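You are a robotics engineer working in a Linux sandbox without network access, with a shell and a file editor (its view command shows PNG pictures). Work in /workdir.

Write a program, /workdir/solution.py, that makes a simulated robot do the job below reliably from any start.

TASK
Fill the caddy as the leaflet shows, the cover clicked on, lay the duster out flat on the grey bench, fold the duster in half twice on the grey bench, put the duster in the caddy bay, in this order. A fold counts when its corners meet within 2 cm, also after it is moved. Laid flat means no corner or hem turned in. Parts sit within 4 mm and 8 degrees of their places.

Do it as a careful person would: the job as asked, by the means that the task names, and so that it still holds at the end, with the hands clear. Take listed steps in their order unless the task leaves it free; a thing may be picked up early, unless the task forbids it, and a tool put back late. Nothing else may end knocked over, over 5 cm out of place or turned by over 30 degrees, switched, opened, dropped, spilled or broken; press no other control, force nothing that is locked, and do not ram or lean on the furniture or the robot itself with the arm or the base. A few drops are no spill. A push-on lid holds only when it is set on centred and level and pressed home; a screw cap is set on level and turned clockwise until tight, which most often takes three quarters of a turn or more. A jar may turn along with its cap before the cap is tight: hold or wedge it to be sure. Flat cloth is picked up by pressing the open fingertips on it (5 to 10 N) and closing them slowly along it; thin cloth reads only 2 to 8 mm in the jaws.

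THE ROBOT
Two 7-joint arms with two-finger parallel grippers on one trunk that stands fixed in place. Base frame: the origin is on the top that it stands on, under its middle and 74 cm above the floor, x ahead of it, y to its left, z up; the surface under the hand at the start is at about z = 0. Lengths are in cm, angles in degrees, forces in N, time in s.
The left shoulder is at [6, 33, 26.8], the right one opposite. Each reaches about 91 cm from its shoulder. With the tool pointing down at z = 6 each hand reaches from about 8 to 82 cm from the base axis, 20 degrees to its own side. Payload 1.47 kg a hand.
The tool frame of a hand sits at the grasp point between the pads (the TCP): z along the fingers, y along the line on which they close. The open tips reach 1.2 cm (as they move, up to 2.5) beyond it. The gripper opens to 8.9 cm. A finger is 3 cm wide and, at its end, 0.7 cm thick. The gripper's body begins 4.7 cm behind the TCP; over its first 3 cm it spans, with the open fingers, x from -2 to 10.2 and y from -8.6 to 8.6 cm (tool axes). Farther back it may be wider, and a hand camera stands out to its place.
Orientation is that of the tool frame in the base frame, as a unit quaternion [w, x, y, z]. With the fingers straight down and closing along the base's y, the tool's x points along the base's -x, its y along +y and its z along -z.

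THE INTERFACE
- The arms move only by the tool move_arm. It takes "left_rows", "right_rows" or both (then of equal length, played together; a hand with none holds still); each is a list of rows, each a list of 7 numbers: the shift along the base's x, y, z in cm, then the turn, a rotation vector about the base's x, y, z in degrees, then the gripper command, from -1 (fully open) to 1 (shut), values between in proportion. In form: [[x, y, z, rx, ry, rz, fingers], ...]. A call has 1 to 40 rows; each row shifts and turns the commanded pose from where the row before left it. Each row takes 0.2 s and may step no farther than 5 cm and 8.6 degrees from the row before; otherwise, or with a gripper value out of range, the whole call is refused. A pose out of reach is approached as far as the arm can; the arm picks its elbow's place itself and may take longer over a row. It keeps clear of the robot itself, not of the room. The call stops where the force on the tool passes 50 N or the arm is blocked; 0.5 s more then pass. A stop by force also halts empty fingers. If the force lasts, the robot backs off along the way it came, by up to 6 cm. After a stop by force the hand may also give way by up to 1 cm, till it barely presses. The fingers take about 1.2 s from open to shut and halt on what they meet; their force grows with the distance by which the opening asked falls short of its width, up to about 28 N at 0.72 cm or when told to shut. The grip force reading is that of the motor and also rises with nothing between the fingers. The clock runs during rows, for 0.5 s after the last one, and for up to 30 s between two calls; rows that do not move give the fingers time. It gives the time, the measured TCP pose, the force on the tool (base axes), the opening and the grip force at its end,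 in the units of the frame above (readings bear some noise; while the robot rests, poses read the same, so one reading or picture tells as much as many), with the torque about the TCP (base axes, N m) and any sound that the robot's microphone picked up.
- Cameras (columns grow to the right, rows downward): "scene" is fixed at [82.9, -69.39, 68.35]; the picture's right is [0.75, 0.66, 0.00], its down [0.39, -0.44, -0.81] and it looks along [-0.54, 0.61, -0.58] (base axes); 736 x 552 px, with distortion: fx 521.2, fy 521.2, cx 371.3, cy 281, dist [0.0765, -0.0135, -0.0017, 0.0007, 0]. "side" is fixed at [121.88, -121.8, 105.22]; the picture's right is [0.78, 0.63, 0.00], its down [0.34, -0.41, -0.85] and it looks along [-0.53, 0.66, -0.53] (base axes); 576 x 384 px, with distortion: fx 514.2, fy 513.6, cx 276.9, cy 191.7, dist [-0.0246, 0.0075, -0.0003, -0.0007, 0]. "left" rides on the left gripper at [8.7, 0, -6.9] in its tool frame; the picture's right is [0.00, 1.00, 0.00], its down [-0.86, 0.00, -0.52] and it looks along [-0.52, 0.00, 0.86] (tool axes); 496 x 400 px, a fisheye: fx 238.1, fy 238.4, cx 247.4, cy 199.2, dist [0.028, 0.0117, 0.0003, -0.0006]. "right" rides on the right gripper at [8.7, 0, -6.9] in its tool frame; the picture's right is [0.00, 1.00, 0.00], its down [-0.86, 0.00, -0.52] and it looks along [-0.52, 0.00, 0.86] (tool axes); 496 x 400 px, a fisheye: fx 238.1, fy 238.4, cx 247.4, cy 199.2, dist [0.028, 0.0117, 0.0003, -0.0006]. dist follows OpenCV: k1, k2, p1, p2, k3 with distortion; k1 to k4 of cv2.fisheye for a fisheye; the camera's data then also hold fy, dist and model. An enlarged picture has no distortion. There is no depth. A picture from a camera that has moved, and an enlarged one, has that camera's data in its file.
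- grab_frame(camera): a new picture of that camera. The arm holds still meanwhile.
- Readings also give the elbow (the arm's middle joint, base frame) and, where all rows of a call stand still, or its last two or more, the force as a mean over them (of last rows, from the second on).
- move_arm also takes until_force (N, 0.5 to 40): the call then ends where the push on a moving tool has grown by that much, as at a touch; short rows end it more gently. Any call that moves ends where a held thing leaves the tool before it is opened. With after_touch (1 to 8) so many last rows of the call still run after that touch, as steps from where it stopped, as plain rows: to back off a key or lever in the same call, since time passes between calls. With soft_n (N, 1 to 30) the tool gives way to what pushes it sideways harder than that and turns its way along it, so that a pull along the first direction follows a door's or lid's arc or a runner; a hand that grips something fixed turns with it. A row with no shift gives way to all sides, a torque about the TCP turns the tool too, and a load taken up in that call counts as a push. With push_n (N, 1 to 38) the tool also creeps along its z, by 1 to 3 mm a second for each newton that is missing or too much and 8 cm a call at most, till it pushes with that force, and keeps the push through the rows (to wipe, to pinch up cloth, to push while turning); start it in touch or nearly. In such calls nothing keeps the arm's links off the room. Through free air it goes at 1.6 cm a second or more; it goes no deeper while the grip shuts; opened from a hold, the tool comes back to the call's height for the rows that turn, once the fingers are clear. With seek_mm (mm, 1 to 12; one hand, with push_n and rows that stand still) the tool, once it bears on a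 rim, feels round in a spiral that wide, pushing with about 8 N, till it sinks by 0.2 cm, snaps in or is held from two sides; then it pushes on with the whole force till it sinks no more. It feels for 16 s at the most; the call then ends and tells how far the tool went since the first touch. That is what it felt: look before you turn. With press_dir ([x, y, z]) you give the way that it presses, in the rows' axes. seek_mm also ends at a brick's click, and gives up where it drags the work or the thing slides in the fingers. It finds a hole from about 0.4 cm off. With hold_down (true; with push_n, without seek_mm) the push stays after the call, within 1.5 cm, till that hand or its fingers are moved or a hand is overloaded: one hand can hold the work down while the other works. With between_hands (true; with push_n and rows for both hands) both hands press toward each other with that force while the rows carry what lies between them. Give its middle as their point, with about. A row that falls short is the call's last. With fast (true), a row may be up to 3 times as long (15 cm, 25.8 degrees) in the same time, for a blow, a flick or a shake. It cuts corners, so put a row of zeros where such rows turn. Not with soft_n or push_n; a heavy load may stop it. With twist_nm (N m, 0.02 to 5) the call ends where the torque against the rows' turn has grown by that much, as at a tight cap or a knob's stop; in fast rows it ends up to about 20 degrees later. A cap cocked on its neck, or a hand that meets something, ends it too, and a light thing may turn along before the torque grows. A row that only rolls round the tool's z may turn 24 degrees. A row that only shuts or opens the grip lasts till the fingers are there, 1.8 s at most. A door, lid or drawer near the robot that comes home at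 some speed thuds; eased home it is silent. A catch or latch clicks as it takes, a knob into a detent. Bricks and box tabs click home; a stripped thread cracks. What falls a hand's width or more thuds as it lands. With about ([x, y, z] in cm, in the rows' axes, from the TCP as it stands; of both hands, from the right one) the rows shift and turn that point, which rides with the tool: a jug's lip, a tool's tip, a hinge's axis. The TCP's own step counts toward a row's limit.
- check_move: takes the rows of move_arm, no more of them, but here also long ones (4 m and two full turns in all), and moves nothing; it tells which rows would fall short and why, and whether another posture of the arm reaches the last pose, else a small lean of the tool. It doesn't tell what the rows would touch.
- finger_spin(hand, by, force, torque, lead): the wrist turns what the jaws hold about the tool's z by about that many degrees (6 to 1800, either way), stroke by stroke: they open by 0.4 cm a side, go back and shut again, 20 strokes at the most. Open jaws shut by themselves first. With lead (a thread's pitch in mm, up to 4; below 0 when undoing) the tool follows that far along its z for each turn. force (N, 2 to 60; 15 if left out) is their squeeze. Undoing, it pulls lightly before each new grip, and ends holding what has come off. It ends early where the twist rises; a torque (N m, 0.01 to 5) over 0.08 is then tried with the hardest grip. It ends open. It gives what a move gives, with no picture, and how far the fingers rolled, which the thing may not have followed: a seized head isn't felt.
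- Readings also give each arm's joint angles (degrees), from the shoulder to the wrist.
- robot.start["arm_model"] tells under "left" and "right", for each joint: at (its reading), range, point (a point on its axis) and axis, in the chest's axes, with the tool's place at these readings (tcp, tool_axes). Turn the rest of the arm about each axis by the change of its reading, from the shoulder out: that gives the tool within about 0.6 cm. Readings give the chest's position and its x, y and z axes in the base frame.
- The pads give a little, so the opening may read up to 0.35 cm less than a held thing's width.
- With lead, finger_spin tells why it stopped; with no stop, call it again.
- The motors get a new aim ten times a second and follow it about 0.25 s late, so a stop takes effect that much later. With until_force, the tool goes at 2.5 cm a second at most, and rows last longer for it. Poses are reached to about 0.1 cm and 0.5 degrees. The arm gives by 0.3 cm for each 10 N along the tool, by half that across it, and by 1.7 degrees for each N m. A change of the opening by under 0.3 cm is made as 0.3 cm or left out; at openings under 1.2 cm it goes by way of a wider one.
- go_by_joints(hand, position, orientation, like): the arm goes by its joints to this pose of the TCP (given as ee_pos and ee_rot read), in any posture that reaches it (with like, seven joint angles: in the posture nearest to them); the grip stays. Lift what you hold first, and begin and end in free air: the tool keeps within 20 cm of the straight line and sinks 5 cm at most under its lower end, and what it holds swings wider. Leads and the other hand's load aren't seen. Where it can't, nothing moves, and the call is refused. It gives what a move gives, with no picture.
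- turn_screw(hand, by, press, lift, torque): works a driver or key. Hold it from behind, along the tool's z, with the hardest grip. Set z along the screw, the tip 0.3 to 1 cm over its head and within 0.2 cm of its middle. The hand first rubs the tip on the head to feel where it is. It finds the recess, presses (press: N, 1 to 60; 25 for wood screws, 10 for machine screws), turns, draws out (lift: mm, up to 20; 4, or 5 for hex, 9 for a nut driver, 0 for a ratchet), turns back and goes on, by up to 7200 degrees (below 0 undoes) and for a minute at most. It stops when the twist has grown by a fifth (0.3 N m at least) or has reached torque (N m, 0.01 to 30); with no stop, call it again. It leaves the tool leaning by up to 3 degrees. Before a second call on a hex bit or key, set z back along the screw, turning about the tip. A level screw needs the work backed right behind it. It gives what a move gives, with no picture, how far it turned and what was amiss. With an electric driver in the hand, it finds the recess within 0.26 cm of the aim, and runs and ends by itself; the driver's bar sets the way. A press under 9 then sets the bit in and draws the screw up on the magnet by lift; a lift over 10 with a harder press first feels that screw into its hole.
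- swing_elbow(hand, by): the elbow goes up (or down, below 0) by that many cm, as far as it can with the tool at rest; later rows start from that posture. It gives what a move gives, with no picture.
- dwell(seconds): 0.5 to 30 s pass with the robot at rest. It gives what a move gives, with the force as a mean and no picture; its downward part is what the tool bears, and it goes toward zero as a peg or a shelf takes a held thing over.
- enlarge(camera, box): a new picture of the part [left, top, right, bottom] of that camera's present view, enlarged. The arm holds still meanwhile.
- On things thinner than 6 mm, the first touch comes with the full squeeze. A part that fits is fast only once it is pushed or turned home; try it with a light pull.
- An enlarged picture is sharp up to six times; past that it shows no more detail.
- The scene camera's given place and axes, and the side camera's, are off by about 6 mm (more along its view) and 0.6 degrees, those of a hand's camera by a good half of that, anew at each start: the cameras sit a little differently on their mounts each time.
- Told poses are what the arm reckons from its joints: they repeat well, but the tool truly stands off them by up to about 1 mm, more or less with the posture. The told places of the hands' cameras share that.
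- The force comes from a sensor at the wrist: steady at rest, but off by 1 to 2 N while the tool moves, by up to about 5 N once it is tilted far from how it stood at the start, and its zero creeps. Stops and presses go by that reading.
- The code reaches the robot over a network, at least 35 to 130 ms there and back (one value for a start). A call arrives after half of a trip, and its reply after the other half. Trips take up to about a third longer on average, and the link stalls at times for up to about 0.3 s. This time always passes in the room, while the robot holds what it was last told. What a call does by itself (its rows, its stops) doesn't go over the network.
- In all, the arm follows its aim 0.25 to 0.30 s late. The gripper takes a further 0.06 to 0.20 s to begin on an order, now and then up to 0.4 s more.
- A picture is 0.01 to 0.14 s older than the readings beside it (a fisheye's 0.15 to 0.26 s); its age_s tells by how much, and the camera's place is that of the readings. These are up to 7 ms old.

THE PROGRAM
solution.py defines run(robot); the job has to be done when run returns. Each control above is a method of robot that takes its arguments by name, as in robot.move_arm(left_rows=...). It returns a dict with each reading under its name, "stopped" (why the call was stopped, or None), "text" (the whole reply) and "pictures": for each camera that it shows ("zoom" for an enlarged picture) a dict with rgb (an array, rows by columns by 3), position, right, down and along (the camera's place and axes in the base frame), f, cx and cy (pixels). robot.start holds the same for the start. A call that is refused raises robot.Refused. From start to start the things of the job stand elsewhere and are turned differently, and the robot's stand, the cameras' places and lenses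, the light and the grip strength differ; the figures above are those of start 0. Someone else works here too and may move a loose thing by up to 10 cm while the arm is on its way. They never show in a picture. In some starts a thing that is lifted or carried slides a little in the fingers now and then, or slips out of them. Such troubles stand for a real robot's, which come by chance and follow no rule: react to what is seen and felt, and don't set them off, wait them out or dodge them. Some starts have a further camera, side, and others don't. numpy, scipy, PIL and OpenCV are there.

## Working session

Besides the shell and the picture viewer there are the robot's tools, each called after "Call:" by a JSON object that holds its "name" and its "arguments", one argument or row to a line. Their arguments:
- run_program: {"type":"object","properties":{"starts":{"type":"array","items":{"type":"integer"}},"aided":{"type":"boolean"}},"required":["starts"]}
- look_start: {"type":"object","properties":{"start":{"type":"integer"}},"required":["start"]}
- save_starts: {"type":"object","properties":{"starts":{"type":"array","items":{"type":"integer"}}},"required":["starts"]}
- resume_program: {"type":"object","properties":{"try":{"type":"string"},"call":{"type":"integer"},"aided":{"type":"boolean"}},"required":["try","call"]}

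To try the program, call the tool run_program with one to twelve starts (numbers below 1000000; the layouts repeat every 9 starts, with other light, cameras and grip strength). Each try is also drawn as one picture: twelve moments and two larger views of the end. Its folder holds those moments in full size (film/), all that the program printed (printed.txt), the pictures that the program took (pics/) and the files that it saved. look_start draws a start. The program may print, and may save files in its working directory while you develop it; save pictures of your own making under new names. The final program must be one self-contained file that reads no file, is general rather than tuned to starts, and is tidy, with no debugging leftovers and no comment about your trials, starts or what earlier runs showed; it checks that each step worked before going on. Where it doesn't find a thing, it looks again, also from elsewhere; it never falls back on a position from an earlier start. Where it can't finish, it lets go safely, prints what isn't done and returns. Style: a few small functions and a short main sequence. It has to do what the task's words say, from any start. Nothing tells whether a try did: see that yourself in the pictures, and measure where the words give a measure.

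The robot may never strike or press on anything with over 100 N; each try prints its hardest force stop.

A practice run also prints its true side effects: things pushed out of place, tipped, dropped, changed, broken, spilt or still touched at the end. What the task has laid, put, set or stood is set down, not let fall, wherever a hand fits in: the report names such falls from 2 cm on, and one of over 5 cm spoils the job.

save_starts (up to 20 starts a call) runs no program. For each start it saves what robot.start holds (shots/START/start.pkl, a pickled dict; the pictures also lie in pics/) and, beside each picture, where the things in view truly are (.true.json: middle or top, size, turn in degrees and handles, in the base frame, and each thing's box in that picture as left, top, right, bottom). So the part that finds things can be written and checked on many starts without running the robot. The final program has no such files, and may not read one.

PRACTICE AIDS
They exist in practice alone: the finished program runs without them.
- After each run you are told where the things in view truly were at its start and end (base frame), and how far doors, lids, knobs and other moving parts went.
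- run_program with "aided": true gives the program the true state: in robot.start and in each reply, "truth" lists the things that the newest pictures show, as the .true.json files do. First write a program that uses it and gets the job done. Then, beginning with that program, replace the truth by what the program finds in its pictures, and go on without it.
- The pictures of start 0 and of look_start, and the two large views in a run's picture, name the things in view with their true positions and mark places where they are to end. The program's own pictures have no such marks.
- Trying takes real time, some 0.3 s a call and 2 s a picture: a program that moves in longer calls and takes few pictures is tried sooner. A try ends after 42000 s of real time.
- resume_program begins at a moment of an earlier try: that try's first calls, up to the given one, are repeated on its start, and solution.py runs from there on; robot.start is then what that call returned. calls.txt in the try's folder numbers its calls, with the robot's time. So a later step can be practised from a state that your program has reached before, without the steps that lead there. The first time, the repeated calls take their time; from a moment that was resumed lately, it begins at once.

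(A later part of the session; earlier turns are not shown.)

```bash
cd /workdir && cat src/b_arm.py src/z_main.py; cat dev/cov.py; cat /tmp/c.py; cat dev/s24.py; cat dev/spy.py; cat build.sh
```

```text
# ---------------------------------------------------------------- arms

class Arm:
    """Kinematics and rough shape of one arm, for many postures at once."""

    def __init__(self, model, chest):
        self.at = np.array(model['at'])
        self.range = np.array(model['range'])
        self.points = np.array(model['point']) + chest
        self.axes = np.array([unit(axis) for axis in model['axis']])
        self.tcp = np.array(model['tcp']) + chest
        self.tool = Rotation.from_matrix(np.array(model['tool_axes']).T).as_matrix()
        self.shoulder = self.points[0]

    def forward(self, q):
        """The TCP, the tool's axes, and each joint's point and axis."""
        spin, shift = np.tile(np.eye(3), (len(q), 1, 1)), np.zeros((len(q), 3))
        points, axes = [], []
        for point, axis, angle in zip(self.points, self.axes, np.radians(q - self.at).T):
            points.append(spin @ point + shift)
            axes.append(spin @ axis)
            cross = np.cross(np.eye(3), axis)
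            spin = spin @ (np.eye(3) + np.multiply.outer(np.sin(angle), cross)
                           + np.multiply.outer(1 - np.cos(angle), cross @ cross))
            shift = points[-1] - spin @ point
        return spin @ self.tcp + shift, spin @ self.tool, np.stack(points, 1), np.stack(axes, 1)

    def reach(self, q, p, axes, rounds=3, free=np.ones(7)):
        """The postures that least joint motion leads to, and by how much they miss."""
        for _ in range(rounds):
            tcp, tool, points, pivots = self.forward(q)
            gain = np.concatenate([np.cross(pivots, tcp[:, None] - points) / 30, pivots], 2) * free[:, None]
            miss = np.c_[(p - tcp) / 30, np.cross(tool, axes, axis=1).sum(2) / 2]
            step = (gain @ np.linalg.solve(gain.swapaxes(1, 2) @ gain + 1e-3 * np.eye(6), miss[..., None]))[..., 0]
            q = q + np.degrees(step / np.maximum(1, 2 * np.abs(step).max(1, keepdims=True)))
        return q, 30 * np.linalg.norm(miss, axis=1)

    def upright(self, p, axes):
        """The postures with the elbow straight up that reach these poses."""
        q = np.tile([0., 0, 0, 125, 0, 55, 0], (len(p), 1))
        q[:, 0] = bearing((p - 20 * axes[:, :, 2] - self.shoulder).T) * self.axes[0, 2]
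        roll = self.forward(q)[1].swapaxes(1, 2) @ axes
        q[:, 6] = bearing([roll[:, 0, 0] + roll[:, 1, 1], roll[:, 1, 0] - roll[:, 0, 1]])
        q[:, 6] *= np.sign(self.axes[6] @ self.tool[:, 2])
        q = self.reach(q, p, axes, 12, np.array([1, 1, 0, 1, 1, 1, 1]))[0]
        q[:, 6] = (q[:, 6] + 180) % 360 - 180
        return q

    def balls(self, q, width):
        """Balls (x, y, z, radius) that cover the fingers (the first four), the hand and the arm."""
        tcp, tool, points, axes = self.forward(q)
        knuckle, back = np.interp(width, [0, 4, OPEN], [4.4, 6.1, 7.7]), np.interp(width, [0, 4, OPEN], [4.4, 5.1, 7])
        half = [(0, width / 2 + .2, tip_length(width) - 1.4, 1.4), (0, width / 2 + .8, -2.4, 1.5),
                (0, knuckle, -back, 1), (.4, 2.6, -7.4, 2.9), (0, 1.6, -12.5, 3.9)]
        hand = np.array([(x, side * y, z, r) for x, y, z, r in half for side in (1, -1)]
                        + [(-3.7, 0, -10, 2.6), (9.2, 0, -8.3, 1.9), (5.5, 0, -10.7, 1.2), (0, 0, -18, 4.3),
                           (0, 0, -24.7, 5)])
        wrist, elbow = points[:, 5], points[:, 3]
        back = axes[:, 4] * np.sign(((elbow - wrist) * axes[:, 4]).sum(1, keepdims=True))
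        links = [wrist + k * back for k in (0, 10, 20, 30)] + [elbow, (points[:, 2] + self.shoulder) / 2]
        links += [points[:, 0] + k * axes[:, 1] for k in (-8, 8)] + [points[:, 0] - k * UP for k in (0, 10, 20)]
        centres = np.concatenate([tcp[:, None] + hand[:, :3] @ tool.swapaxes(1, 2), np.stack(links, 1)], 1)
        return centres, np.r_[hand[:, 3], 6.5, 6, 6, 7, 7.5, 8, 7, 7, 9, 8.8, 9]

    def ease(self, q):
        """How far (in cm, roughly) a posture is from a joint's end, a stretched arm or an elbow far behind."""
        elbow = self.forward(q)[2][:, 3]
        slack = np.minimum(q - self.range[:, 0], self.range[:, 1] - q).min(1)
        behind = np.max([(elbow - self.shoulder) @ heading(np.copysign(way, self.shoulder[1])) for way in (130, 155, 180)], 0)
        return np.min([(slack - 5) / 4, (q[:, 3] - 38) / 8, (np.abs(q[:, 5]) - 8) / 4, (13.5 - behind) / 2,
                       (elbow[:, 2] - 30) / 2], 0)


def between(start, end, share):
    """Waypoints part of the way from start to end."""
    swing = Rotation.from_matrix(end[1] @ start[1].swapaxes(-1, -2)).as_rotvec()
    return (start[0] + share * (end[0] - start[0]), Rotation.from_rotvec(share * swing).as_matrix() @ start[1],
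            start[2] + share * (end[2] - start[2]))


def steps_needed(start, end, length, angle):
    swing = Rotation.from_matrix(end[1] @ start[1].swapaxes(-1, -2)).magnitude()
    shift = np.linalg.norm(end[0] - start[0], axis=-1)
    return int(np.ceil(max(np.max(shift) / length, np.degrees(np.max(swing)) / angle, 1)))


def gap(one, other):
    """The least distance between two sets of balls."""
    (a, ra), (b, rb) = one, other
    square = (a ** 2).sum(-1)[..., None] + (b ** 2).sum(-1)[..., None, :] - 2 * a @ b.swapaxes(-1, -2)
    return (np.sqrt(np.maximum(square, 0)) - ra[:, None] - rb).min((-1, -2))


def post_gap(balls, posts):
    centres, radii = balls
    posts = np.array(posts, float)
    aside = np.linalg.norm(centres[:, :, None, :2] - posts[:, :2], axis=3) - posts[:, 2]
    above = centres[:, :, None, 2] - posts[:, 3]
    return (np.hypot(np.maximum(aside, 0), np.maximum(above, 0)) - radii[:, None]).min((1, 2))


class Rig:
    """Plans and makes the arms' moves. A stroke gives each hand that takes part a list of waypoints."""

    def __init__(self, robot):
        self.robot, self.now = robot, robot.start
        chest = np.array(robot.start['chest position'])
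        self.arms = {h: Arm(robot.start['arm_model'][h], chest) for h in HANDS}
        self.asked = {h: self.width(h) for h in HANDS}
        self.rest = {h: (np.array(p, float), down(yaw), OPEN) for h, (p, yaw) in PARK.items()}
        self.posts, self.sounds = {}, ''
        self.chance, self.whim = np.random.default_rng(0), 0

    def width(self, hand):
        return self.now[hand + '_grip_width']

    def pose(self, hand):
        axes = Rotation.from_quat(np.roll(self.now[hand + '_ee_rot'], -1)).as_matrix()
        return np.array(self.now[hand + '_ee_pos']), axes, self.asked[hand]

    def posture(self, hand, waypoint):
        return self.arms[hand].upright(waypoint[0][None], waypoint[1][None])

    def sweep(self, paths, ignore=()):
        """Steps through many paths for each hand, all with the same openings.

        Yields the balls of both arms, and the room that each moving one has on its own.
        """
        paths = {h: [(np.array([path[k][0] for path in many]), np.array([path[k][1] for path in many]), way[2])
                     for k, way in enumerate(many[0])] for h, many in paths.items()}
        posts = sum((group for name, group in self.posts.items() if name not in ignore), MAST)
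        q = {h: self.arms[h].upright(*path[0][:2]) for h, path in paths.items()}
        balls, room = {h: self.arms[h].balls(self.posture(h, self.rest[h]), OPEN) for h in HANDS}, {}
        for k in range(len(next(iter(paths.values())))):
            legs = {h: (path[max(k - 1, 0)], path[k]) for h, path in paths.items()}
            count = max(steps_needed(*leg, 5, 20) for leg in legs.values())
            for share in np.arange(1, count + 1) / count:
                for h, leg in legs.items():
                    p, axes, width = between(*leg, share)
                    q[h], miss = self.arms[h].reach(q[h], p, axes)
                    balls[h] = centres, radii = self.arms[h].balls(q[h], width)
                    own = gap((centres[:, :15], radii[:15]), (centres[:, -6:], radii[-6:]))
                    room[h] = np.min([self.arms[h].ease(q[h]), np.where(miss > .3, -miss, np.inf), own,
                                      post_gap(balls[h], posts) - .3, 2 * ((centres[..., 2] - radii)[:, 4:-3].min(1) - 1)], 0)
                yield balls['left'], balls['right'], room

    def margins(self, strokes, ignore=()):
        """The least room that each stroke leaves."""
        steps = self.sweep({h: [stroke[h] for stroke in strokes] for h in strokes[0]}, ignore)
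        return np.min([np.min([gap(left, right), *room.values()], 0) for left, right, room in steps], 0)

    def choose(self, options, ignore=()):
        """Of (cost, stroke, ...) options, the one that best weighs its cost against the room it leaves, if any is safe.

        The whim blurs the costs, so that a retry goes about it in another way.
        """
        best, top, groups = None, -np.inf, {}
        options = sorted(((cost + self.whim * self.chance.random(), *rest) for cost, *rest in options), key=lambda o: o[0])
        for k, option in enumerate(options):
            kind = str([(h, [way[2] for way in path]) for h, path in option[1].items()])
            groups.setdefault((k // 200, kind), []).append(option)
        for group in groups.values():
            if AMPLE - group[0][0] > top:
                room = self.margins([option[1] for option in group], ignore)
                worth = np.where(room > 0, np.minimum(room, AMPLE) - [option[0] for option in group], -np.inf)
                if worth.max() > top:
                    best, top = group[worth.argmax()], worth.max()
        return best

    def pairs(self, paths):
        """The best (cost, stroke) options for both hands that can be made of each hand's (cost, path) options."""
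        fit = {}
        for hand, options in paths.items():
            room = self.margins([{hand: path} for _, path in options]) if options else np.zeros(0)
            fit[hand] = sorted(compress(options, room > 0), key=lambda option: option[0])[:50]
            if not fit[hand]:
                return []
        steps = self.sweep({hand: [path for _, path in options] for hand, options in fit.items()})
        least = np.min([np.minimum(gap((left[0][:, None], left[1]), right), np.minimum.outer(room['left'], room['right']))
                        for left, right, room in steps], 0).ravel()
        options = [(left[0] + right[0], {'left': left[1], 'right': right[1]}) for left, right in product(*map(fit.get, HANDS))]
        order = np.argsort([cost for cost, _ in options] - np.minimum(least, AMPLE))
        return [options[k] for k in order if least[k] > 0][:40]

    def follow(self, stroke, pace=3., **how):
        """Moves through the waypoints in straight lines, pace cm to a row. Tells why it stopped, if it did."""
        last, rows = {h: self.pose(h) for h in stroke}, {h: [] for h in stroke}
        for ways in zip(*stroke.values()):
            count = max(steps_needed(last[h], way, pace, min(8, 4 * pace)) for h, way in zip(stroke, ways))
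            for h, (p, axes, width) in zip(stroke, ways):
                swing = Rotation.from_matrix(axes @ last[h][1].T).as_rotvec(degrees=True)
                rows[h] += [[*(p - last[h][0]) / count, *swing / count, w]
                            for w in np.linspace(last[h][2], width, count + 1)[1:]]
                last[h] = p, axes, width
        return self.play(rows, **how)

    def play(self, rows, **how):
        """Plays rows of shift, turn and opening."""
        for first in range(0, len(next(iter(rows.values()))), 40):
            part = {h: np.array(rows[h][first:first + 40], float) for h in rows}
            self.asked.update({h: part[h][-1, 6] for h in part})
            self.now = self.robot.move_arm(**{h + '_rows': np.c_[r[:, :6], np.clip(1 - 2 * r[:, 6] / OPEN, -1, 1)].tolist()
                                              for h, r in part.items()}, **how)
            self.sounds += self.now.get('heard', '')
            if self.now['stopped'] or 'out of reach' in self.now['text']:
                return self.now['stopped'] or 'out of reach'
        return None

    def move(self, stroke, pace=3., least=-1, **how):
        """Follows a stroke to its end, or to a touch if asked. What the fingers hold is lost at an opening under least."""
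        for ways in zip(*stroke.values()):
            for _ in range(3):
                stopped = self.follow({hand: [way] for hand, way in zip(stroke, ways)}, pace, **how)
                if min(map(self.width, stroke)) < least:
                    raise Setback('it slipped out of the fingers')
                if 'left the tool' not in str(stopped):
                    break
            if stopped and not how:
                raise Setback(stopped)

    def grip(self, hands, width):
        return self.play({h: [[0, 0, 0, 0, 0, 0, width]] for h in hands})

    def rise(self):
        """Lifts each hand that is still low."""
        poses = {h: self.pose(h) for h in HANDS}
        low = {h: [(at_height(p, HOVER), axes, width)] for h, (p, axes, width) in poses.items() if p[2] < HOVER - 3}
        if low:
            self.follow(low)

    def let_go(self):
        """Sets down whatever the hands hold, and lifts them."""
        held = {h: self.pose(h) for h in HANDS if self.asked[h] == 0 and self.width(h) > .25}
        if held:
            self.follow({h: [(at_height(p, 3), axes, 0)] for h, (p, axes, _) in held.items()}, .5, until_force=4)
            self.grip(held, min(OPEN, max(map(self.width, held)) + 2.5))
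        self.rise()

    def jump(self, hand, waypoint):
        """Takes an empty hand by its joints to a waypoint, ending with the elbow up."""
        start, end = np.array(self.now[hand + '_joint angles']), self.posture(hand, waypoint)[0]
        if np.abs(end - start).max() < 8 and np.linalg.norm(self.pose(hand)[0] - waypoint[0]) < .3:
            return
        postures = np.linspace(start, end, 2 + int(abs(end[0] - start[0]) / 65))[1:]
        places, tools = self.arms[hand].forward(postures)[:2]
        places[-1], tools[-1] = waypoint[:2]
        for p, axes, like in zip(places, tools, postures):
            quaternion = np.roll(Rotation.from_matrix(axes).as_quat(), 1)
            self.now = self.robot.go_by_joints(hand=hand, position=p.tolist(), orientation=quaternion.tolist(),
                                               like=like.tolist())
            if self.now['stopped']:
                raise Setback(self.now['stopped'])

    def begin(self, stroke):
        """Brings the hands to a stroke's first waypoints and parks the one that has no part in it."""
        self.rise()
        if len(stroke) == 2:
            self.jump('left', self.rest['left'])
        for hand in sorted(HANDS[::-1], key=lambda h: h in stroke):
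            self.jump(hand, stroke[hand][0] if hand in stroke else self.rest[hand])
        for hand, path in stroke.items():
            if abs(self.asked[hand] - path[0][2]) > .2:
                self.grip([hand], path[0][2])

    def take_up(self, options, ignore=()):
        """Chooses a stroke and begins it, passing over those whose start the robot refuses."""
        options = list(options)
        for _ in range(5):
            option = self.choose(options, ignore)
            if option is None:
                raise Setback('no safe way for the arms')
            try:
                self.begin(option[1])
                return option
            except self.robot.Refused:
                hand, path = next(iter(option[1].items()))
                options = [o for o in options if hand not in o[1] or np.abs(o[1][hand][0][1] - path[0][1]).max() > .3]
        raise Setback('the robot finds no way to the start')


# ---------------------------------------------------------------- the job

def persist(rig, what, tries, step, *arguments):
    """Repeats a step till it tells that it is done, letting go after each setback."""
    rig.whim = 0
    for _ in range(tries):
        try:
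            if step(*arguments):
                return True
            rig.whim = 0
        except (Setback, rig.robot.Refused) as setback:
            print(f'Setback ({what}): {setback}')
            rig.whim += 1
            rig.let_go()
    return False


def run(robot):
    rig = Rig(robot)
    eyes = Eyes(rig)
    stages = [('finding the caddy and the board', 4, eyes.survey),
              *[(f'placing the {name}', 12, stow, rig, eyes, name) for name in PARTS],
              ('making room', 2, make_room, rig, eyes),
              ('folding and stowing the duster', 60, tend_duster, rig, eyes, [])]
    while stages and persist(rig, *stages[0]):
        del stages[0]
    if stages:
        print('Not done:', '; '.join(what for what, *_ in stages))
exec(open('/workdir/dev/pl.py').read())
from multiprocessing import Pool
def cases():
    for s in (0,1,2,4,5,6,7,8,9,10):
        D=pickle.load(open('/workdir/runs/117_start%d/views.pkl'%s,'rb'))
        T=eval(open('/workdir/runs/117_start%d/printed.txt'%s).read().strip().split('\n')[-1])
        for k in range(-10,0,2): yield s,[View(v['pic'],v['hand'],v['fix']) for v in (D[k],D[k+1])],T[0] if T else dict(centre=[99,99,0],tilt=-1)
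    V=load('116_start284'); fx=[np.zeros(6),np.zeros(6)]
    vs=[View(V[k],0,fx[i//3]) for i,k in enumerate((26,29,31,38,42,45))]
    fit(vs,SHAPES['caddy'],(np.array([37.6,35,0]),turn(UP,90)),FLAT,[1.5,1,.6,.3,.2,.15],fx)
    for a,b in ((124,130),(142,148),(152,155),(235,239),(243,247),(113,120)):
        yield 284,[View(V[k],0,fx[int(V[k]['rgb'][...,2].mean()/V[k]['rgb'][...,0].mean()>(V[26]['rgb'][...,2].mean()/V[26]['rgb'][...,0].mean()))]*0) for k in (a,b)],dict(centre=[37.1,-15.2,1.7],tilt=180)
    for f,g in product(fx,fx): yield 999,[View(V[152],0,f),View(V[155],0,g)],dict(centre=[37.1,-15.2,1.7],tilt=180)
C=list(cases())
def aim(v):
    J=v.picture; ray=v.axes.T@np.array([(J['rgb'].shape[1]/2-J['cx'])/J['f'],(J['rgb'].shape[0]/2-J['cy'])/J['f'],1]); return v.origin+ray*(3-v.origin[2])/ray[2]
def one(i):
    s,vs,T=C[i]; pl=np.mean([aim(v) for v in vs],0); t=time.time(); pose,sc=find(vs,'cover',pl,17)
    if pose is None: return s,'none'
    c=pose[0]+1.7*pose[1][:,2]; e=np.linalg.norm(c-T['centre'])
    return '%d t%d'%(s,T['tilt']),'%.2f e%.1f t%.0f%s'%(sc,e,np.degrees(np.arccos(np.clip(pose[1][2,2],-1,1))),' z%.0f'%c[2] if e>1 else '')
if __name__=='__main__':
    t=time.time(); last=None
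    for s,r in Pool(8).map(one,range(len(C))):
        if s!=last: print('\n',s,end=': '); last=s
        print(r,end=' | ')
    print(time.time()-t)
exec(open('/workdir/dev/pl.py').read())
R=[]
for s,vs,T,pose in pickle.load(open('/tmp/F.pkl','rb')):
  for v in vs:
    v=View(*v); p,axes=pose
    f=unit(v.origin-p)@axes[:,2]
    if abs(f)<.3: continue
    ring=np.array([heading(a) for a in range(0,360,10)])@axes.T
    sh=v.read('light',v.project(p+3.35*(f>0)*axes[:,2]+np.arange(0,1.5,.1)[:,None,None]*ring))
    R.append((s,T['tilt'],round(bearing(axes[:,2]*np.sign(f))/45)*45%360*(T['tilt']==90),round(abs(f),2),round(np.percentile(sh[10:].max(0)-sh[:9].mean(0),20),2)))
last=None
for r in sorted(R):
    if r[:3]!=last: print('\n',r[:3],end=': '); last=r[:3]
    print('f%.2f %.2f'%r[3:],end=' | ')

# ---- study: let the cover go on its way and photograph how it lies
import os
def _drop(rig,eyes,name,R):
    ignore = name, 'caddy', PARTS[name].onto
    _, stroke, hand = rig.take_up(plan_transfer(rig, eyes, name, ignore)[0], ignore)
    grasp, lifted, high, over, placed, _ = pick(rig, eyes, name, hand, stroke[hand])
    s=R.choice([.1,.2,.3,.35,.5,.6,.8,.9]); w=rig.width(hand)
    a=between(high,over,s); b=between(high,over,s+.06); tip=turn(a[1][:,1],R.choice([-25,25]))
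    if (tip@a[1])[2,2]>-.6: tip=tip.T
    rig.move({hand:[lifted,high,(a[0],tip@a[1],0)]}); rig.move({hand:[(b[0],tip@b[1],w+2)]},1.5); rig.robot.dwell(seconds=4); note('DROPPED',name,s,a[0])
def _run(robot):
    rig=Rig(robot); eyes=Eyes(rig); R=np.random.default_rng(int(abs(robot.start['left_ee_pos'][0])*100))
    persist(rig,'survey',4,eyes.survey); persist(rig,'bottle',5,stow,rig,eyes,'bottle')
    def go():
        if rig.whim or 'cover' not in eyes.poses: eyes.search('cover',[],[eyes.poses['board'][0]])
        _drop(rig,eyes,'cover',R); return True
    persist(rig,'drop',3,go); rig.begin({})
    for cam in ('scene','left','right'):
        T=[t for t in robot.grab_frame(camera=cam).get('truth',[]) if t['name']=='pump cover']
        if T: break
    print(T); p=np.array(T[0]['centre']) if T else np.array([35,0,0.])
    for k in range(5):
        try: eyes.look(at_height(p+R.uniform(-9,9,3)*(k<3),3),36)
        except Exception as e: print(e)

# ---- dev spy
import builtins, pickle, time
np.set_printoptions(precision=2,suppress=True,linewidth=200)
_LOG=open('log.txt','w'); _RIG=[]; _VIEWS=[]
def note(*a): builtins.print('[%.0f #%d]'%(_RIG[0].now['t'],_N[0]) if _RIG else '',*a,file=_LOG,flush=True)
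def print(*a): note('PRINT',*a); builtins.print(*a)
_N=[0]
def _wrap(owner,name,show):
    f=owner[name] if isinstance(owner,dict) else getattr(owner,name)
    def g(*a,**k):
        r=f(*a,**k); show(r,*a,**k); return r
    if isinstance(owner,dict): owner[name]=g
    else: setattr(owner,name,g)
class _Robot:
    def __init__(s,r): s._r=r; s.start=r.start; s.Refused=r.Refused
    def __getattr__(s,n):
        def f(**k):
            _N[0]+=1
            try: x=getattr(s._r,n)(**k)
            except s.Refused as e: note('REFUSED',n,{a:np.round(b,1).tolist() if a!='hand' else b for a,b in k.items() if 'rows' not in a},str(e)[:100]); raise
            s.last=x
            ex=[l[:160] for l in x['text'].split('\n') if not l.startswith(('t:','left_','right_','chest','hardest','head pan','stops so','stopped','left joints','right joints'))] if n in('move_arm','go_by_joints') else []
            if n in('move_arm','go_by_joints') and (x['stopped'] or ex or len([a for a in k if 'rows' not in a]) and n=='move_arm'):
                note(' ',n,{a:b for a,b in k.items() if 'rows' not in a and n=='move_arm'},*[f"{h[0]} {np.array(x[h+'_ee_pos'])} F{np.array(x[h+'_force']).round(1)} w{x[h+'_grip_width']}" for h in HANDS if h+'_rows' in k or k.get('hand')==h],(x['stopped'] or '')[:60],*ex)
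            return x
        return f
_wrap(Rig,'__init__',lambda r,s,*a:_RIG.append(s))
_IN=[0]
_find=find
def find(views,name,*a):
    _IN[0]=1; r=_find(views,name,*a); _IN[0]=0
    note('find',name,r[0] and r[0][0],r[0] and 'yaw %.0f up %.2f'%(bearing(r[0][1][:,0]),r[0][1][2,2]),'%.2f'%r[1]); return r
_wrap(globals(),'fit',lambda r,views,pieces,pose,*a:_IN[0] or note('fit',len(views),[n for n in SHAPES if SHAPES[n] is pieces or SEATED[n] is pieces],r[0][0]-pose[0],'%.2f'%r[1]))
_wrap(Eyes,'shoot',lambda v,s,h,*a:_VIEWS.append(dict(n=_N[0],hand=h,pic=v.picture,fix=v.fix.copy(),truth=s.rig.robot.last.get('truth'),poses=dict(s.poses))))
_wrap(Rig,'choose',lambda r,s,*a,**k:r and len(next(iter(r[1].values())))>1 and note('chose %.2f'%r[0],list(r[1]),'room',s.margins([r[1]],*a[1:],**k)))
_run=run
def run(robot):
    t0=time.time()
    try: _run(_Robot(robot))
    finally:
        note('END real %.0f'%(time.time()-t0)); pickle.dump(_VIEWS,open('views.pkl','wb'))
#!/bin/sh
cat src/*.py "$@" > solution.py
python3 /workdir/dev/undef.py
```

```bash
cd /workdir && cat src/g_duster.py src/h_fold.py
```

```text
# ---------------------------------------------------------------- seeing the duster

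SIDE = 29.6
PITCH = .25
# A quadrangle's corners are counted one way round or the other, so that the duster's loose corners come first.
ORDERS = [0, 1, 2, 3], [1, 0, 3, 2]
# The distances that the flat duster should keep from things, and the cost of each cm less.
BERTHS = [('board', 1, 3), ('caddy', .5, 3), ('caddy', 1.5, .7), ('caddy', 3, .3), ('caddy', 6, .1),
          ('bases', 16, .4), ('mast', 12, .2)]


def evenly(points):
    """Points PITCH cm apart round a closed line."""
    points = np.vstack([points, points[:1]])
    marks = np.r_[0, np.cumsum(np.linalg.norm(np.diff(points, axis=0), axis=1))]
    return np.stack([np.interp(np.arange(0, marks[-1], PITCH), marks, values) for values in points.T], 1)


def trace(views, around, radius, level):
    """The outline, seen from above, of the largest yellow patch that the views agree on at a level."""
    across = np.arange(-radius, radius, radius / 250)
    grid = np.stack(np.meshgrid(around[0] + across, around[1] + across, [level]), -1)[:, :, 0]
    cuts = []
    for view in views:
        ray = view.local(grid)
        above_fingers = ray[..., 1] < .16 * ray[..., 2]
        cuts.append(np.where(above_fingers, view.read('yellow', view.project(grid)), np.nan))
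    mask = (np.fmin.reduce(cuts) > .5) & (np.isfinite(cuts).sum(0) > 1)
    lines = cv2.findContours(mask.astype(np.uint8), cv2.RETR_EXTERNAL, cv2.CHAIN_APPROX_NONE)[0]
    line = max(lines, key=cv2.contourArea, default=[])
    if len(line) * radius / 250 < SIDE:
        return None
    return evenly(gaussian_filter(grid[line[::-1, 0, 1], line[::-1, 0, 0]] * (1, 1, 0), (1, 0), mode='wrap'))


def middle(outline):
    return (outline.min(0) + outline.max(0)) / 2


def see_duster(eyes, level):
    """The duster's outline, counter-clockwise, and the views. It is looked for where it was last, then all over."""
    for place in [eyes.duster, eyes.duster, (30, 0, 0), (35, 30, 0), (30, -30, 0)]:
        for _ in range(3):
            views = eyes.look(np.array(place), 52, 3, distance=48)
            outline = trace(views, place, 30, level)
            if outline is None:
                break
            seen_whole = np.linalg.norm(outline - place, axis=1).max() < 25
            place = eyes.duster = middle(outline)
            if seen_whole:
                return outline, views
    raise Setback('the duster is not to be found')


def box_of(outline, along):
    """The corners of the quadrangle that an outline follows, and how far it strays from it.

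    They run counter-clockwise; the side from the first to the second is the one that faces along the direction.
    """
    corners = np.c_[cv2.boxPoints(cv2.minAreaRect(outline[:, :2].astype(np.float32))), np.zeros(4)]
    corners = np.roll(corners, -np.argmax(unit(corners + np.roll(corners, -1, 0) - 2 * corners.mean(0)) @ along), 0)
    for band in (2, 1):
        sides = []
        for start, end in zip(corners, np.roll(corners, -1, 0)):
            way = unit(end - start)
            share, off = (outline - start) @ way / np.linalg.norm(end - start), (outline - start) @ np.cross(way, UP)
            near = outline[(np.abs(share - .5) < .45) & (np.abs(off) < band), :2]
            if len(near) < 10:
                return corners, np.inf
            dx, dy, x, y = cv2.fitLine(near, cv2.DIST_HUBER, .2, .01, .01)[:, 0]
            sides.append(np.cross((x, y, 1), (x + dx, y + dy, 1)))
        corners = np.cross(np.roll(sides, 1, 0), sides)
        corners = corners / corners[:, 2:] * (1, 1, 0)
    apart = np.linalg.norm(evenly(corners)[:, None] - outline, axis=2)
    return corners, max(apart.min(0).max(), apart.min(1).max())


def normal(corners):
    """Up if the corners run counter-clockwise, else down."""
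    return unit(np.cross(corners[1] - corners[0], corners[2] - corners[1]))


def facing(corners):
    """The direction that the first side faces."""
    return np.cross(unit(corners[1] - corners[0]), normal(corners))


def creasing(views, corners):
    """How strongly dark lines, as of a hem that is turned back, show on top of the twice folded duster."""
    shares = np.linspace(0, 1, 150)[:, None]
    grid = np.linspace(corners[0] + shares * (corners[1] - corners[0]), corners[3] + shares * (corners[2] - corners[3]), 150)
    strengths = []
    for view in views:
        shade = view.read('light', view.project(grid + 2.5 * UP))
        strengths.append(np.percentile((gaussian_filter(shade, 3.5) - gaussian_filter(shade, 1))[25:-25, 25:-25], 99.5))
    return np.nanmedian(strengths)


def ledge(eyes, corners, level):
    """Looks how far the top layer stops short of the last side, next to the first corner."""
    along, outward = unit(corners[3] - corners[0]), unit(corners[0] - corners[1])
    place = corners[0] + 2.5 * along + level * UP
    view = eyes.peer(place, UP + outward / 7)
    pixels = view.project(place + np.arange(-1.2, 1.2, .03)[:, None, None] * along + np.arange(-3.3, 2, .03)[:, None] * outward)
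    yellow = view.read('yellow', pixels)
    slope = np.abs(gaussian_filter(view.read('light', pixels), (6, 1), order=(0, 1)))
    past_hem = np.cumsum(slope > 4.5 * np.median(slope), 1) > 0
    return .03 * np.median((past_hem * yellow).sum(1))


def tips_of(outline):
    """The outline's pointed places: how like a corner each is, where it is, and the ways that its edges run."""
    def edges_at(length):
        return [unit(np.roll(outline, k * int(length / PITCH), 0) - outline) for k in (-1, 1)]

    def angles(length):
        ahead, behind = edges_at(length)
        return np.degrees(np.arctan2(np.cross(ahead, behind)[:, 2], (ahead * behind).sum(1))) % 360

    sharp, wide, ways = angles(1), angles(3), edges_at(4.5)
    blend = (sharp + wide) / 2
    for k in np.nonzero((blend == minimum_filter1d(blend, int(5 / PITCH), mode='wrap')) & (blend < 145))[0]:
        yield -(abs(sharp[k] - 95) + abs(wide[k] - 90)) / 40, outline[k], [way[k] for way in ways]


def lanes(eyes):
    """The best free squares between the things on the bench: cost, middle and direction away from the robot."""
    rims, found = {}, []
    for name, piece in (('caddy', SHAPES['caddy'][0]), ('board', SHAPES['board'][1])):
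        p, axes = eyes.poses[name]
        rims[name] = evenly(p + piece.points[[0, 2, 6, 4]] @ axes.T)[::4] * (1, 1, 0)
    for name, feet in (('bases', [(*arm.shoulder[:2], 7) for arm in eyes.rig.arms.values()]), ('mast', MAST)):
        rims[name] = np.array([(x, y, 0) + r * heading(a) for x, y, r, *_ in feet for a in range(0, 360, 30)])
    bench = ConvexHull(np.vstack(list(rims.values()))[:, :2]).equations
    middles = np.array(list(product(range(15, 60), range(-30, 31), [0.])))
    for yaw in bearing(eyes.poses['caddy'][1][:, 0]) + np.arange(0, 360, 7.5):
        if heading(yaw)[0] < .45:
            continue
        axes = turn(UP, yaw)
        room = {name: np.abs((rim - middles[:, None]) @ axes).max(2).min(1) - SIDE / 2 for name, rim in rims.items()}
        over = (middles[:, :2] @ bench[:, :2].T + bench[:, 2] + np.abs(bench[:, :2] @ axes[:2]).sum(1) * SIDE / 2).max(1)
        cost = np.maximum(over - 3, 0) + sum(weight * np.maximum(wish - room[name], 0) for name, wish, weight in BERTHS)
        found.append((cost.min(), middles[cost.argmin()], heading(yaw)))
    return sorted(found, key=lambda lane: lane[0])[:8]


# ---------------------------------------------------------------- handling the duster

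# A pinch's opening and how far inside the hem its outer finger lands, for one, two and four layers.
PINCH, BITE = 4.5, .9
DOUBLE_PINCH = 4.9, .38
STACK_PINCH = 8.7, .2
# The least that a pinch of so many layers reads.
THINNEST = {1: .22, 2: .68, 4: 1.73}
# How far from the hem a single layer is held, how far short a fold is let go, and how far from its corner the stack is held.
HELD, SHORT, INSET = 4.2, 4.8, 6
BAY = np.array([4, 0, .6])
# The duster's sides after no, one and two folds, and how far its outline may stray from them.
SIZES = [((SIDE, SIDE), 1), ((30, 14.7), 2), ((14.8, 14.8), 2.3)]
# Ways for the fingertips, as ways_along takes them.
OVER_RIM = [(-14, 29, 0, 0), (-14, 11, 0, 0), (-8, 7, 0, 0), (-3.5, 5, 0, 0), (6.9, 4.4, 0, 0), (6.3, 2, 0, 0),
            (6.3, .8, 0, 0), (3.3, 1.5, 0, 8.7), (3.2, 2.8, -15, 8.7), (1.2, 2.8, -15, 8.7), (1.2, 15, 0, 8.7)]
DRAW_BACK = [(10, 20, 0, 0), (10, 4, 0, 0), (10, 1.5, 0, 0), (14.7, 1.5, 0, 0), (13.3, 2.5, 0, 0), (12.5, 18, 0, 0)]
PAT = [(-3.2, 18, 0, 8.7), (-3.2, 4, 7, 8.7), (-3.2, .9, 7, 8.7), (-4.7, .9, 7, 5.7), (-3.2, 1.2, 7, 8.7), (-3.2, 5, 7, 8.7)]
TRAIL = [(-2, 36, 0, 0), (-8, 32, 0, 0), (3, 17, 0, 0), (15, 2, 0, 0), (15, -.3, 0, 0),
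         (17, 1.5, 0, 4), (17, 4, 0, 4), (18, 4, 0, 4), (18, 15, 0, 4)]
# A hold is the side that the camera is on and the wrist's tilt.
HOLDS = list(product((1, -1), (0, -12, 12, -24, 24)))
MILD = [hold for hold in HOLDS if abs(hold[1]) < 20]
# The wrist's lean while trailing and while setting down, by whether the way leads away from the robot.
ROLLS = {True: [(15, 0), (40, 0)], False: [(15, 0), (30, -15)]}


def across(outward, side, tilt):
    """Tool axes that close along a direction, with the camera on one side or the other."""
    return down(bearing(outward) + 90 * side, tilt)


def ways_along(origin, ahead, axes, steps):
    """Waypoints for the fingertips, each given as distance ahead, height, forward lean of the wrist and opening."""
    return [by_tips(origin + far * ahead + z * UP, lean(bearing(ahead), roll) @ axes, width) for far, z, roll, width in steps]


def review_load(eyes):
    """Notes where the filled caddy and its parts now stand."""
    eyes.review_caddy()
    for name in PARTS:
        eyes.note(name, seat(eyes, name))


def make_room(rig, eyes):
    """Draws the caddy by its far wall to 2.5 cm from where it stood, if the duster would have to lie right next to it."""
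    p, axes = eyes.home, eyes.poses['caddy'][1]
    cramped = (p - lanes(eyes)[0][1]) @ axes[:, 0] < SIDE / 2 + 19
    if cramped and rig.whim == 0 and np.linalg.norm(eyes.poses['caddy'][0] - p) < 2:
        _, stroke = rig.take_up([(abs(hold[1]) / 12, {hand: ways_along(p, axes[:, 0], across(axes[:, 0], *hold), DRAW_BACK)})
                                 for hand, hold in product(HANDS, MILD)], ['caddy'])
        rig.move(part(stroke, 1, 2))
        rig.move(part(stroke, 2, 4), .4, until_force=8)
        rig.move(part(stroke, 4))
        review_load(eyes)
    return True


def pinch_ways(hem, outward, hold, width=PINCH, bite=BITE):
    """Four waypoints: down onto the cloth with the outer finger just inside a hem, and up again shut."""
    return ways_along(hem - bite * outward, -outward, across(outward, *hold),
                      [(9, 18, 0, width), (width / 2, 5, 0, width), (width / 2, .5, 0, width), (width - .3, 3.5, 0, 0)])


def set_down_ways(hem, outward, axes):
    """Nine waypoints that put a pinched hem down at a place, undo the pinch and stroke its pleat out."""
    return ways_along(hem - HELD * outward, outward, axes,
                      [(1.3, 3, 0, 0), (0, 1.2, 0, 0), (0, -.3, 0, 0), (2.3, 1.5, 0, 5), (2.3, 5, 0, 5),
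                       (-3.2, 5, 0, 1.3), (-3.2, .2, 0, 1.3), (0, .5, 0, 7.7), (0, 15, 0, 7.7)])


def trail_ways(hem, ahead, axes, roll):
    """Four waypoints that trail the hanging duster ahead, its lower hem coming to lie at a place."""
    return ways_along(hem, ahead, axes, [(3, 33, roll, 0), (-2, 27, roll, 0), (4, 23.3, roll, 0), (20, 6.5, 0, 0)])


def part(stroke, first, last=None):
    return {hand: path[first:last] for hand, path in stroke.items()}


def rub(rig, stroke, force):
    """Presses the fingertips on the cloth at a waypoint, and opens or shuts them along it for the next one.

    Shut fingers first part a little and settle. Then the hand shifts so that the inner finger stays put.
    """
    rig.move(part(stroke, 0, 1), .5, until_force=3)
    first = max(rig.asked[hand] or max(rig.width(hand) + .8, 1.3) for hand in stroke)
    last = max(next(iter(stroke.values()))[1][2], .5)
    widths = np.r_[np.arange(first, max(last, 1.2), np.copysign(.45, last - first)), [last] * 4]
    rows = {}
    for hand, (here, there, *_) in stroke.items():
        way = unit(at_height(there[0] - here[0], 0))
        rows[hand] = [[0, 0, 0, 0, 0, 0, width] for width in [here[2]] * 4 + [first] * 7] + [
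            [*way * abs(now - then) / 2 + (tip_length(now) - tip_length(then)) * UP, 0, 0, 0, now * (now > 1.2)]
            for then, now in zip(widths, widths[1:])]
    rig.play(rows, push_n=force, press_dir=[0, 0, -1])


def pinch(rig, stroke, layers):
    """Takes up so many layers of cloth by a stroke's first waypoints."""
    rig.move(part(stroke, 1, 2))
    rub(rig, part(stroke, 2), 10)
    if any(not THINNEST[layers] < rig.width(hand) < 3 for hand in stroke):
        rub(rig, {hand: [rig.pose(hand), path[2]] for hand, path in stroke.items()}, 7)
        raise Setback('the pinch missed the cloth')


def lay(rig, stroke):
    """Takes the cloth through a stroke whose last three waypoints let go of it."""
    rig.move(part(stroke, 0, -3), 1.5, THINNEST[1])
    rig.move(part(stroke, -3, -2), .4)
    rig.move(part(stroke, -2), 2)


def lay_pressed(rig, stroke, force=7):
    """Takes the cloth through a stroke, and undoes the pinch with the fingertips pressed on it."""
    rig.move(part(stroke, 0, -3), 1.5, THINNEST[1])
    rub(rig, part(stroke, -3), force)
    rig.move(part(stroke, -1))


def lay_smooth(rig, stroke):
    """Takes the cloth through a stroke that ends with setting its hem down."""
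    lay_pressed(rig, part(stroke, 0, -4))
    lay_pressed(rig, part(stroke, -4), 4)


def spread_paths(corner, inward, along, hem, ahead, asides):
    """The (cost, path) options for a hand that takes a corner, with the trailing at each of two distances aside."""
    for hold, later, (roll, last) in product(HOLDS, HOLDS, ROLLS[ahead[0] > 0]):
        axes = lean(bearing(ahead), last) @ across(ahead, *later)
        path = pinch_ways(corner + 1.5 * along, -inward, hold)
        path += ways_along(corner + 1.5 * along, inward, path[0][1], [(7, 13, 0, 0)])
        narrow, wide = (trail_ways(hem + aside, ahead, axes, roll) + set_down_ways(hem + aside + SIDE * ahead, ahead, axes)
                        for aside in asides)
        path = [(*wide[0][:2], PINCH)] + path[1:] + narrow + narrow[3::-1] + wide
        twist = Rotation.from_matrix(axes @ path[1][1].T).magnitude()
        if twist < 2.6:
            yield twist + 2 * (hold[0] != later[0]) + (abs(hold[1]) + abs(later[1]) + roll / 4 + abs(last)) / 40, path


def spreads(rig, squares, tips):
    """The strokes that could lay the duster out by the two ends of a hem, on the best of the squares that will do."""
    (_, first, (onward, first_in)), (_, second, (second_in, back)) = tips
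    corners = (first, first_in, onward), (second, second_in, back)
    narrow = np.linalg.norm(np.subtract(*(corner + HELD * inward + 1.5 * along for corner, inward, along in corners))) / 2
    options = []
    for (cost, place, away), sign in product(squares, (1, -1)):
        ahead, left = sign * away, np.cross(UP, away)
        if len(options) < 80 and unit(np.cross(second - first, UP)) @ ahead > -.4:
            paths = {hand: list(spread_paths(*corner, place - SIDE / 2 * ahead, ahead,
                                             np.outer([np.clip(narrow - .5, 7, 12), 14], side * left)))
                     for hand, side, corner in zip(HANDS, (1, -1), corners[::-sign])}
            options += [(cost + extra, stroke, place, ahead) for extra, stroke in rig.pairs(paths)]
    return options


def spread(rig, eyes, options):
    """Lifts the duster with both hands, pulls it taut between them and lays it out."""
    _, stroke, place, ahead = rig.take_up(options)
    pinch(rig, stroke, 1)
    eyes.duster, eyes.trailed = place, ahead
    rig.move(part(stroke, 3, 6), 2.5, THINNEST[1])
    rig.move(part(stroke, 22, 23), .4, THINNEST[1], until_force=2)
    narrow, wide = (np.linalg.norm(stroke['left'][k][0] - stroke['right'][k][0]) for k in (5, 22))
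    share = max(np.linalg.norm(rig.pose('left')[0] - rig.pose('right')[0]) - .6 - narrow, 0) / (wide - narrow)
    lay_smooth(rig, {h: [between(*ways, share) for ways in zip(path[6:18], path[23:])] for h, path in stroke.items()})


def first_fold_paths(hem, onward, spine, ahead):
    """The (cost, path) options for a hand that lifts the duster by the middle of a hem and trails both halves out."""
    for (side, tilt), later, roll in product(HOLDS, (0, -12, 12), (45, 30)):
        path = pinch_ways(hem, onward, (side, tilt), bite=-PINCH / 2)
        path += ways_along(hem, onward, path[0][1], [(-2, 16, 0, 0)])
        path += ways_along(spine, ahead, across(ahead, side, tilt + later), [
            (-24, 16, 0, 0), (-12, 11.5, roll / 2, 0), (-3, 3.5, roll, 0), (0, 1.3, roll, 0),
            (-.5, 2, roll, 3), (3, 7, roll, 3), (3, 16, 10, 3)])
        yield abs(tilt) / 25 + abs(later) / 12 + (45 - roll) / 7, path


def first_folds(rig, squares, corners):
    """The strokes that could fold the flat duster."""
    options, hems = [], (corners + np.roll(corners, -1, 0)) / 2
    hems += 1.5 * unit(corners.mean(0) - hems)
    for (cost, place, away), sign in product(squares, (1, -1)):
        ahead, left = sign * away, np.cross(UP, away)
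        if len(options) < 160:
            ends = np.roll(hems, -np.argmax(hems @ left), 0)[::2]
            onward, half = sign * np.cross(unit(ends[0] - ends[1]), UP), np.linalg.norm(ends[0] - ends[1]) / 2 - .3
            strip = place + [(-3, 15, 0), (-3, -15, 0), (12, -15, 0), (12, 15, 0)] @ turn(UP, bearing(ahead)).T
            cost += sum(2 for order in ORDERS if not rig.choose(second_folds(strip[order])))
            paths = {hand: list(first_fold_paths(end, onward, place + 12 * ahead + side * half * left, ahead))
                     for hand, end, side in zip(HANDS, ends, (1, -1))}
            options += [(cost + extra, stroke, -ahead) for extra, stroke in rig.pairs(paths)]
    return options


def fold_once(rig, eyes, corners):
    """Folds the flat duster. Gives the way that the hems come to face."""
    _, stroke, way = rig.take_up(first_folds(rig, lanes(eyes), corners))
    pinch(rig, stroke, 1)
    lay(rig, part(stroke, 3))
    return way


def second_folds(corners):
    """The strokes that could fold a strip's second side onto its last, where the pinched hem flips flat as it is let go."""
    start, end = corners[1:3].mean(0), corners[::3].mean(0)
    ahead = unit(end - start)
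    for hand, (side, tilt), later in product(HANDS, HOLDS, (0, -12, 12)):
        axes = across(-ahead, side, tilt + later)
        path = pinch_ways(start, -ahead, (side, tilt), *DOUBLE_PINCH)
        path += ways_along(start, ahead, axes, [(8.6, 7, 12, 0), (15.6, 9.5, 28, 0)])
        path += ways_along(end - SHORT * ahead, ahead, axes,
                           [(-3.3, 7, 35, 0), (0, 3, 35, 0), (-.9, 3.7, 35, 3.2), (2, 7.5, 35, 3.2), (2, 15, 15, 3.2)])
        yield abs(tilt) / 25 + abs(later) / 8, {hand: path}


def fold_again(rig, eyes, corners):
    """Folds the strip, best by the end where its lower layer sticks out: that one has the longer way round the fold."""
    ledges = [ledge(eyes, corners[order], .8) for order in ORDERS]
    _, stroke, eyes.order = rig.take_up((cost + 20 * width, stroke, order) for width, order in zip(ledges, ORDERS)
                                        for cost, stroke in second_folds(corners[order]))
    pinch(rig, stroke, 2)
    lay(rig, part(stroke, 3))


def sweeps(corners):
    """The strokes that could brush a turned-back hem out toward the first side."""
    ahead = facing(corners)
    for hand, hold in product(HANDS, MILD):
        steps = [(-12, 18, 0, 1.5), (-12, 3.8, 0, 1.5), (-8, 3, 0, 1.5), (.5, 2.8, 0, 1.5), (.5, 15, 0, 1.5)]
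        yield abs(hold[1]) / 12, {hand: ways_along(.4 * corners[0] + .6 * corners[1], ahead, across(ahead, *hold), steps)}


def carries(rig, cost, hand, lift, paths, ignore=()):
    """The option, if any is safe, of a lifting stroke and the best of some strokes to go on with."""
    now = rig.posture(hand, lift[-1])
    best = rig.choose([(cost + np.abs(rig.posture(hand, path[0]) - now).max() / 120, {hand: path}) for path in paths], ignore)
    return [(best[0], {hand: lift}, best[1])] if best else []


def carry(rig, eyes, options, layers):
    """Lifts the duster with one hand and lays it down elsewhere. Gives the turn that it got."""
    options = list(options)
    _, lift, onward = rig.take_up(options, [] if rig.choose(options) else ['caddy'])
    pinch(rig, lift, layers)
    rig.move(part(lift, 3), 1.5, THINNEST[1])
    rig.begin(onward)
    hand, = lift
    eyes.duster = at_height(onward[hand][-7][0], 0)
    lay_pressed(rig, part(onward, 0, -2))
    rig.move(part(onward, -2, -1), .4)
    rig.move(part(onward, -1))
    return onward[hand][0][1] @ lift[hand][0][1].T


def pat(rig, corners):
    """Pats the hems that the second fold brought together: one finger rests on the duster, the other pushes its edge."""
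    outward = unit(corners[0] - corners[1])
    edge = corners[0] - 1.3 * facing(corners)
    options = [(abs(hold[1]) / 12, {hand: ways_along(edge, outward, across(outward, *hold), PAT)})
               for hand, hold in product(HANDS, MILD)]
    if rig.choose(options):
        _, stroke = rig.take_up(options)
        rig.move(part(stroke, 1, 2))
        rig.move(part(stroke, 2), .3)


def shelvings(rig, eyes, corners):
    """The ways to lift the folded duster next to its loose corners and trail it into the bay, those away from the bottle."""
    hem, outward = corners[0] + INSET * unit(corners[1] - corners[0]), facing(corners)
    p, axes = eyes.poses['caddy']
    frames = [(ahead, np.cross(ahead, normal(corners))) for ahead in (axes[:, 1], -axes[:, 0], -axes[:, 1])]
    for hand, hold in product(HANDS, MILD):
        lift = pinch_ways(hem, outward, hold, *STACK_PINCH)
        lift += ways_along(hem, -outward, lift[0][1], [(13, 11, 0, 0), (13, 29, 0, 0)])
        yield from carries(rig, abs(hold[1]) / 12, hand, lift, [
            ways_along(p + axes @ BAY + .3 * aside, ahead, across(ahead, *hold), OVER_RIM)
            for ahead, aside in frames if (ahead + aside) @ axes @ (-1, 1, 0) < 1], ['caddy'])


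def nudges(eyes, corners):
    """The strokes that could slide the duster's loose corners snug into a corner of the bay."""
    p, axes = eyes.poses['caddy']
    hems = unit(corners[0] + corners[1] - corners[2] - corners[3])
    twist = turn(UP, (bearing(axes[:, 0]) - bearing(hems) + 45) % 90 - 45)
    sides = np.array([hems, np.cross(hems, normal(corners))])
    start = corners[0] - (6, 4.8) @ sides
    end = at_height(p + axes @ BAY, 0) + twist @ ((1.6, 5.75) @ sides)
    for hand, hold in product(HANDS, MILD):
        axes = across(hems, *hold)
        yield abs(hold[1]) / 12, {hand: [by_tips(start + z * UP, axes, 8.7) for z in (18, 6, 1.5)]
                                  + [by_tips(end + z * UP, twist @ axes, 8.7) for z in (2.7, 18)]}


def nudge(rig, eyes, corners):
    _, stroke = rig.take_up(nudges(eyes, corners), ['caddy'])
    rig.move(part(stroke, 1, 2))
    rig.move(part(stroke, 2, 3), .5, until_force=3)
    rig.move(part(stroke, 3, 4), .3, push_n=4, press_dir=[0, 0, -1])
    rig.move(part(stroke, 4))


def hauls(rig, eyes, outline, loose):
    """The ways to lift the top layer alone, best by a loose corner, so that the duster falls open, and trail it over the bench."""
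    (_, place, away), *_ = lanes(eyes)
    for (like, corner, (along, inward)), hand, hold in product(tips_of(outline), HANDS, MILD):
        lift = pinch_ways(corner + 2.2 * along, -inward, hold, min(3 + rig.whim / 2, PINCH), .8)
        lift += ways_along(corner, inward, lift[0][1], [(7, 33, 0, 0)])
        yield from carries(rig, abs(hold[1]) / 12 - like + np.linalg.norm(corner - loose) / 10, hand, lift, [
            ways_along(place, ahead, across(ahead, side, 0), TRAIL)
            for ahead in (turn(UP, 30) @ away, turn(UP, -30) @ away) for side in (1, -1)])


def hem_ends(eyes, outline):
    """Pairs of the outline's pointed places, counter-clockwise, with the doubt that they are the two ends of a hem.

    The hem that trailed in the last laying is the one to trust.
    """
    tips, rated = list(tips_of(outline)), []
    for i, j in permutations(range(len(tips)), 2):
        (one, here, _), (other, there, _) = tips[i], tips[j]
        length = np.linalg.norm(there - here)
        straight = np.linalg.norm(np.linspace(here, there, 20)[:, None] - outline, axis=2).min(1).max() < 2
        passed = sum(max(0, 1 + tip[0] / 1.5) for tip in (tips * 2)[i + 1:j + len(tips) * (j < i)])
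        if 14 < length < SIDE + 2:
            rated.append((3 * passed - one - other - 2 * (straight and length > SIDE - 3) + (here + there) @ eyes.trailed / 20
                          + eyes.rig.chance.random() * eyes.rig.whim / 4, (tips[i], tips[j])))
    return sorted(rated, key=lambda entry: entry[0])


def open_out(rig, eyes, outline, loose, folded):
    """Spreads the duster with both hands. If it is folded, stays doubled or is out of their reach, one shakes it out."""
    squares, options, areas = lanes(eyes), [], eyes.areas
    areas.append(cv2.contourArea(outline[:, :2].astype(np.float32)) / SIDE ** 2)
    doubled = folded or rig.whim % 4 == 3 or len(areas) > 3 and max(areas[-3:]) < min(max(areas[:-3]) + .08, .7)
    for doubt, tips in hem_ends(eyes, outline):
        if not doubled and all(cost > 3 * doubt + 4 for cost, *_ in options):
            options += [(cost + 3 * doubt, *rest) for cost, *rest in spreads(rig, squares, tips)]
    if options:
        spread(rig, eyes, options)
    else:
        areas.clear()
        carry(rig, eyes, hauls(rig, eyes, outline, loose), 1)


def measure(eyes, folds):
    """Looks at the duster. Gives its outline, its corners, whether it has the shape due after so many folds, and the views."""
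    outline, views = see_duster(eyes, 1.8 if folds == 2 else .3)
    if folds == 2:
        outline = evenly(outline[ConvexHull(outline[:, :2]).vertices])
    corners, stray = box_of(outline, eyes.hems)
    corners = corners[eyes.order if folds == 2 else ORDERS[0]]
    sides, slack = SIZES[folds]
    lengths = np.linalg.norm(corners - np.roll(corners, -1, 0), axis=1)
    return outline, corners, max(stray, *np.abs(lengths - sides * 2)) <= slack, views


def shelve(rig, eyes, corners, steps):
    """Takes the folded duster to the bay. If that fails half way, its folds no longer count."""
    review_load(eyes)
    pat(rig, corners)
    steps.append('in hand')
    eyes.hems = carry(rig, eyes, shelvings(rig, eyes, corners), 4) @ eyes.hems
    steps.remove('in hand')


def tend_duster(rig, eyes, steps):
    """Looks at the duster and takes it one step further; steps lists those made since it lay flat."""
    folds = steps.count('folded')
    outline, corners, shapely, views = measure(eyes, folds)
    creased = folds == 2 and 'nudged' not in steps and creasing(views, corners) > .08
    p, axes = eyes.poses['caddy']
    outside = np.abs((outline - p) @ axes - BAY).max() - 10.2
    spoilt = not shapely or 'in hand' in steps or rig.whim > (1 if creased else 3)
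    if folds == 2 and outside > 3 and not spoilt and not creased:
        spoilt = ledge(eyes, corners, 2) > 2.25 + .2 * eyes.refolds
    if spoilt:
        open_out(rig, eyes, outline, corners[0], folds > 0)
        eyes.refolds += folds == 2
        steps.clear()
    elif folds == 0:
        eyes.hems = fold_once(rig, eyes, corners)
        steps.append('folded')
    elif folds == 1:
        fold_again(rig, eyes, corners)
        steps.append('folded')
    elif creased:
        rig.move(rig.take_up(sweeps(np.roll(corners, 1, 0)), ['caddy'])[1], 1.5)
        raise Setback('a hem was turned back')
    elif outside > 3:
        shelve(rig, eyes, corners, steps)
    elif outside > 0 or 'nudged' not in steps:
        steps.append('nudged')
        nudge(rig, eyes, corners)
    else:
        return True
    return False
```

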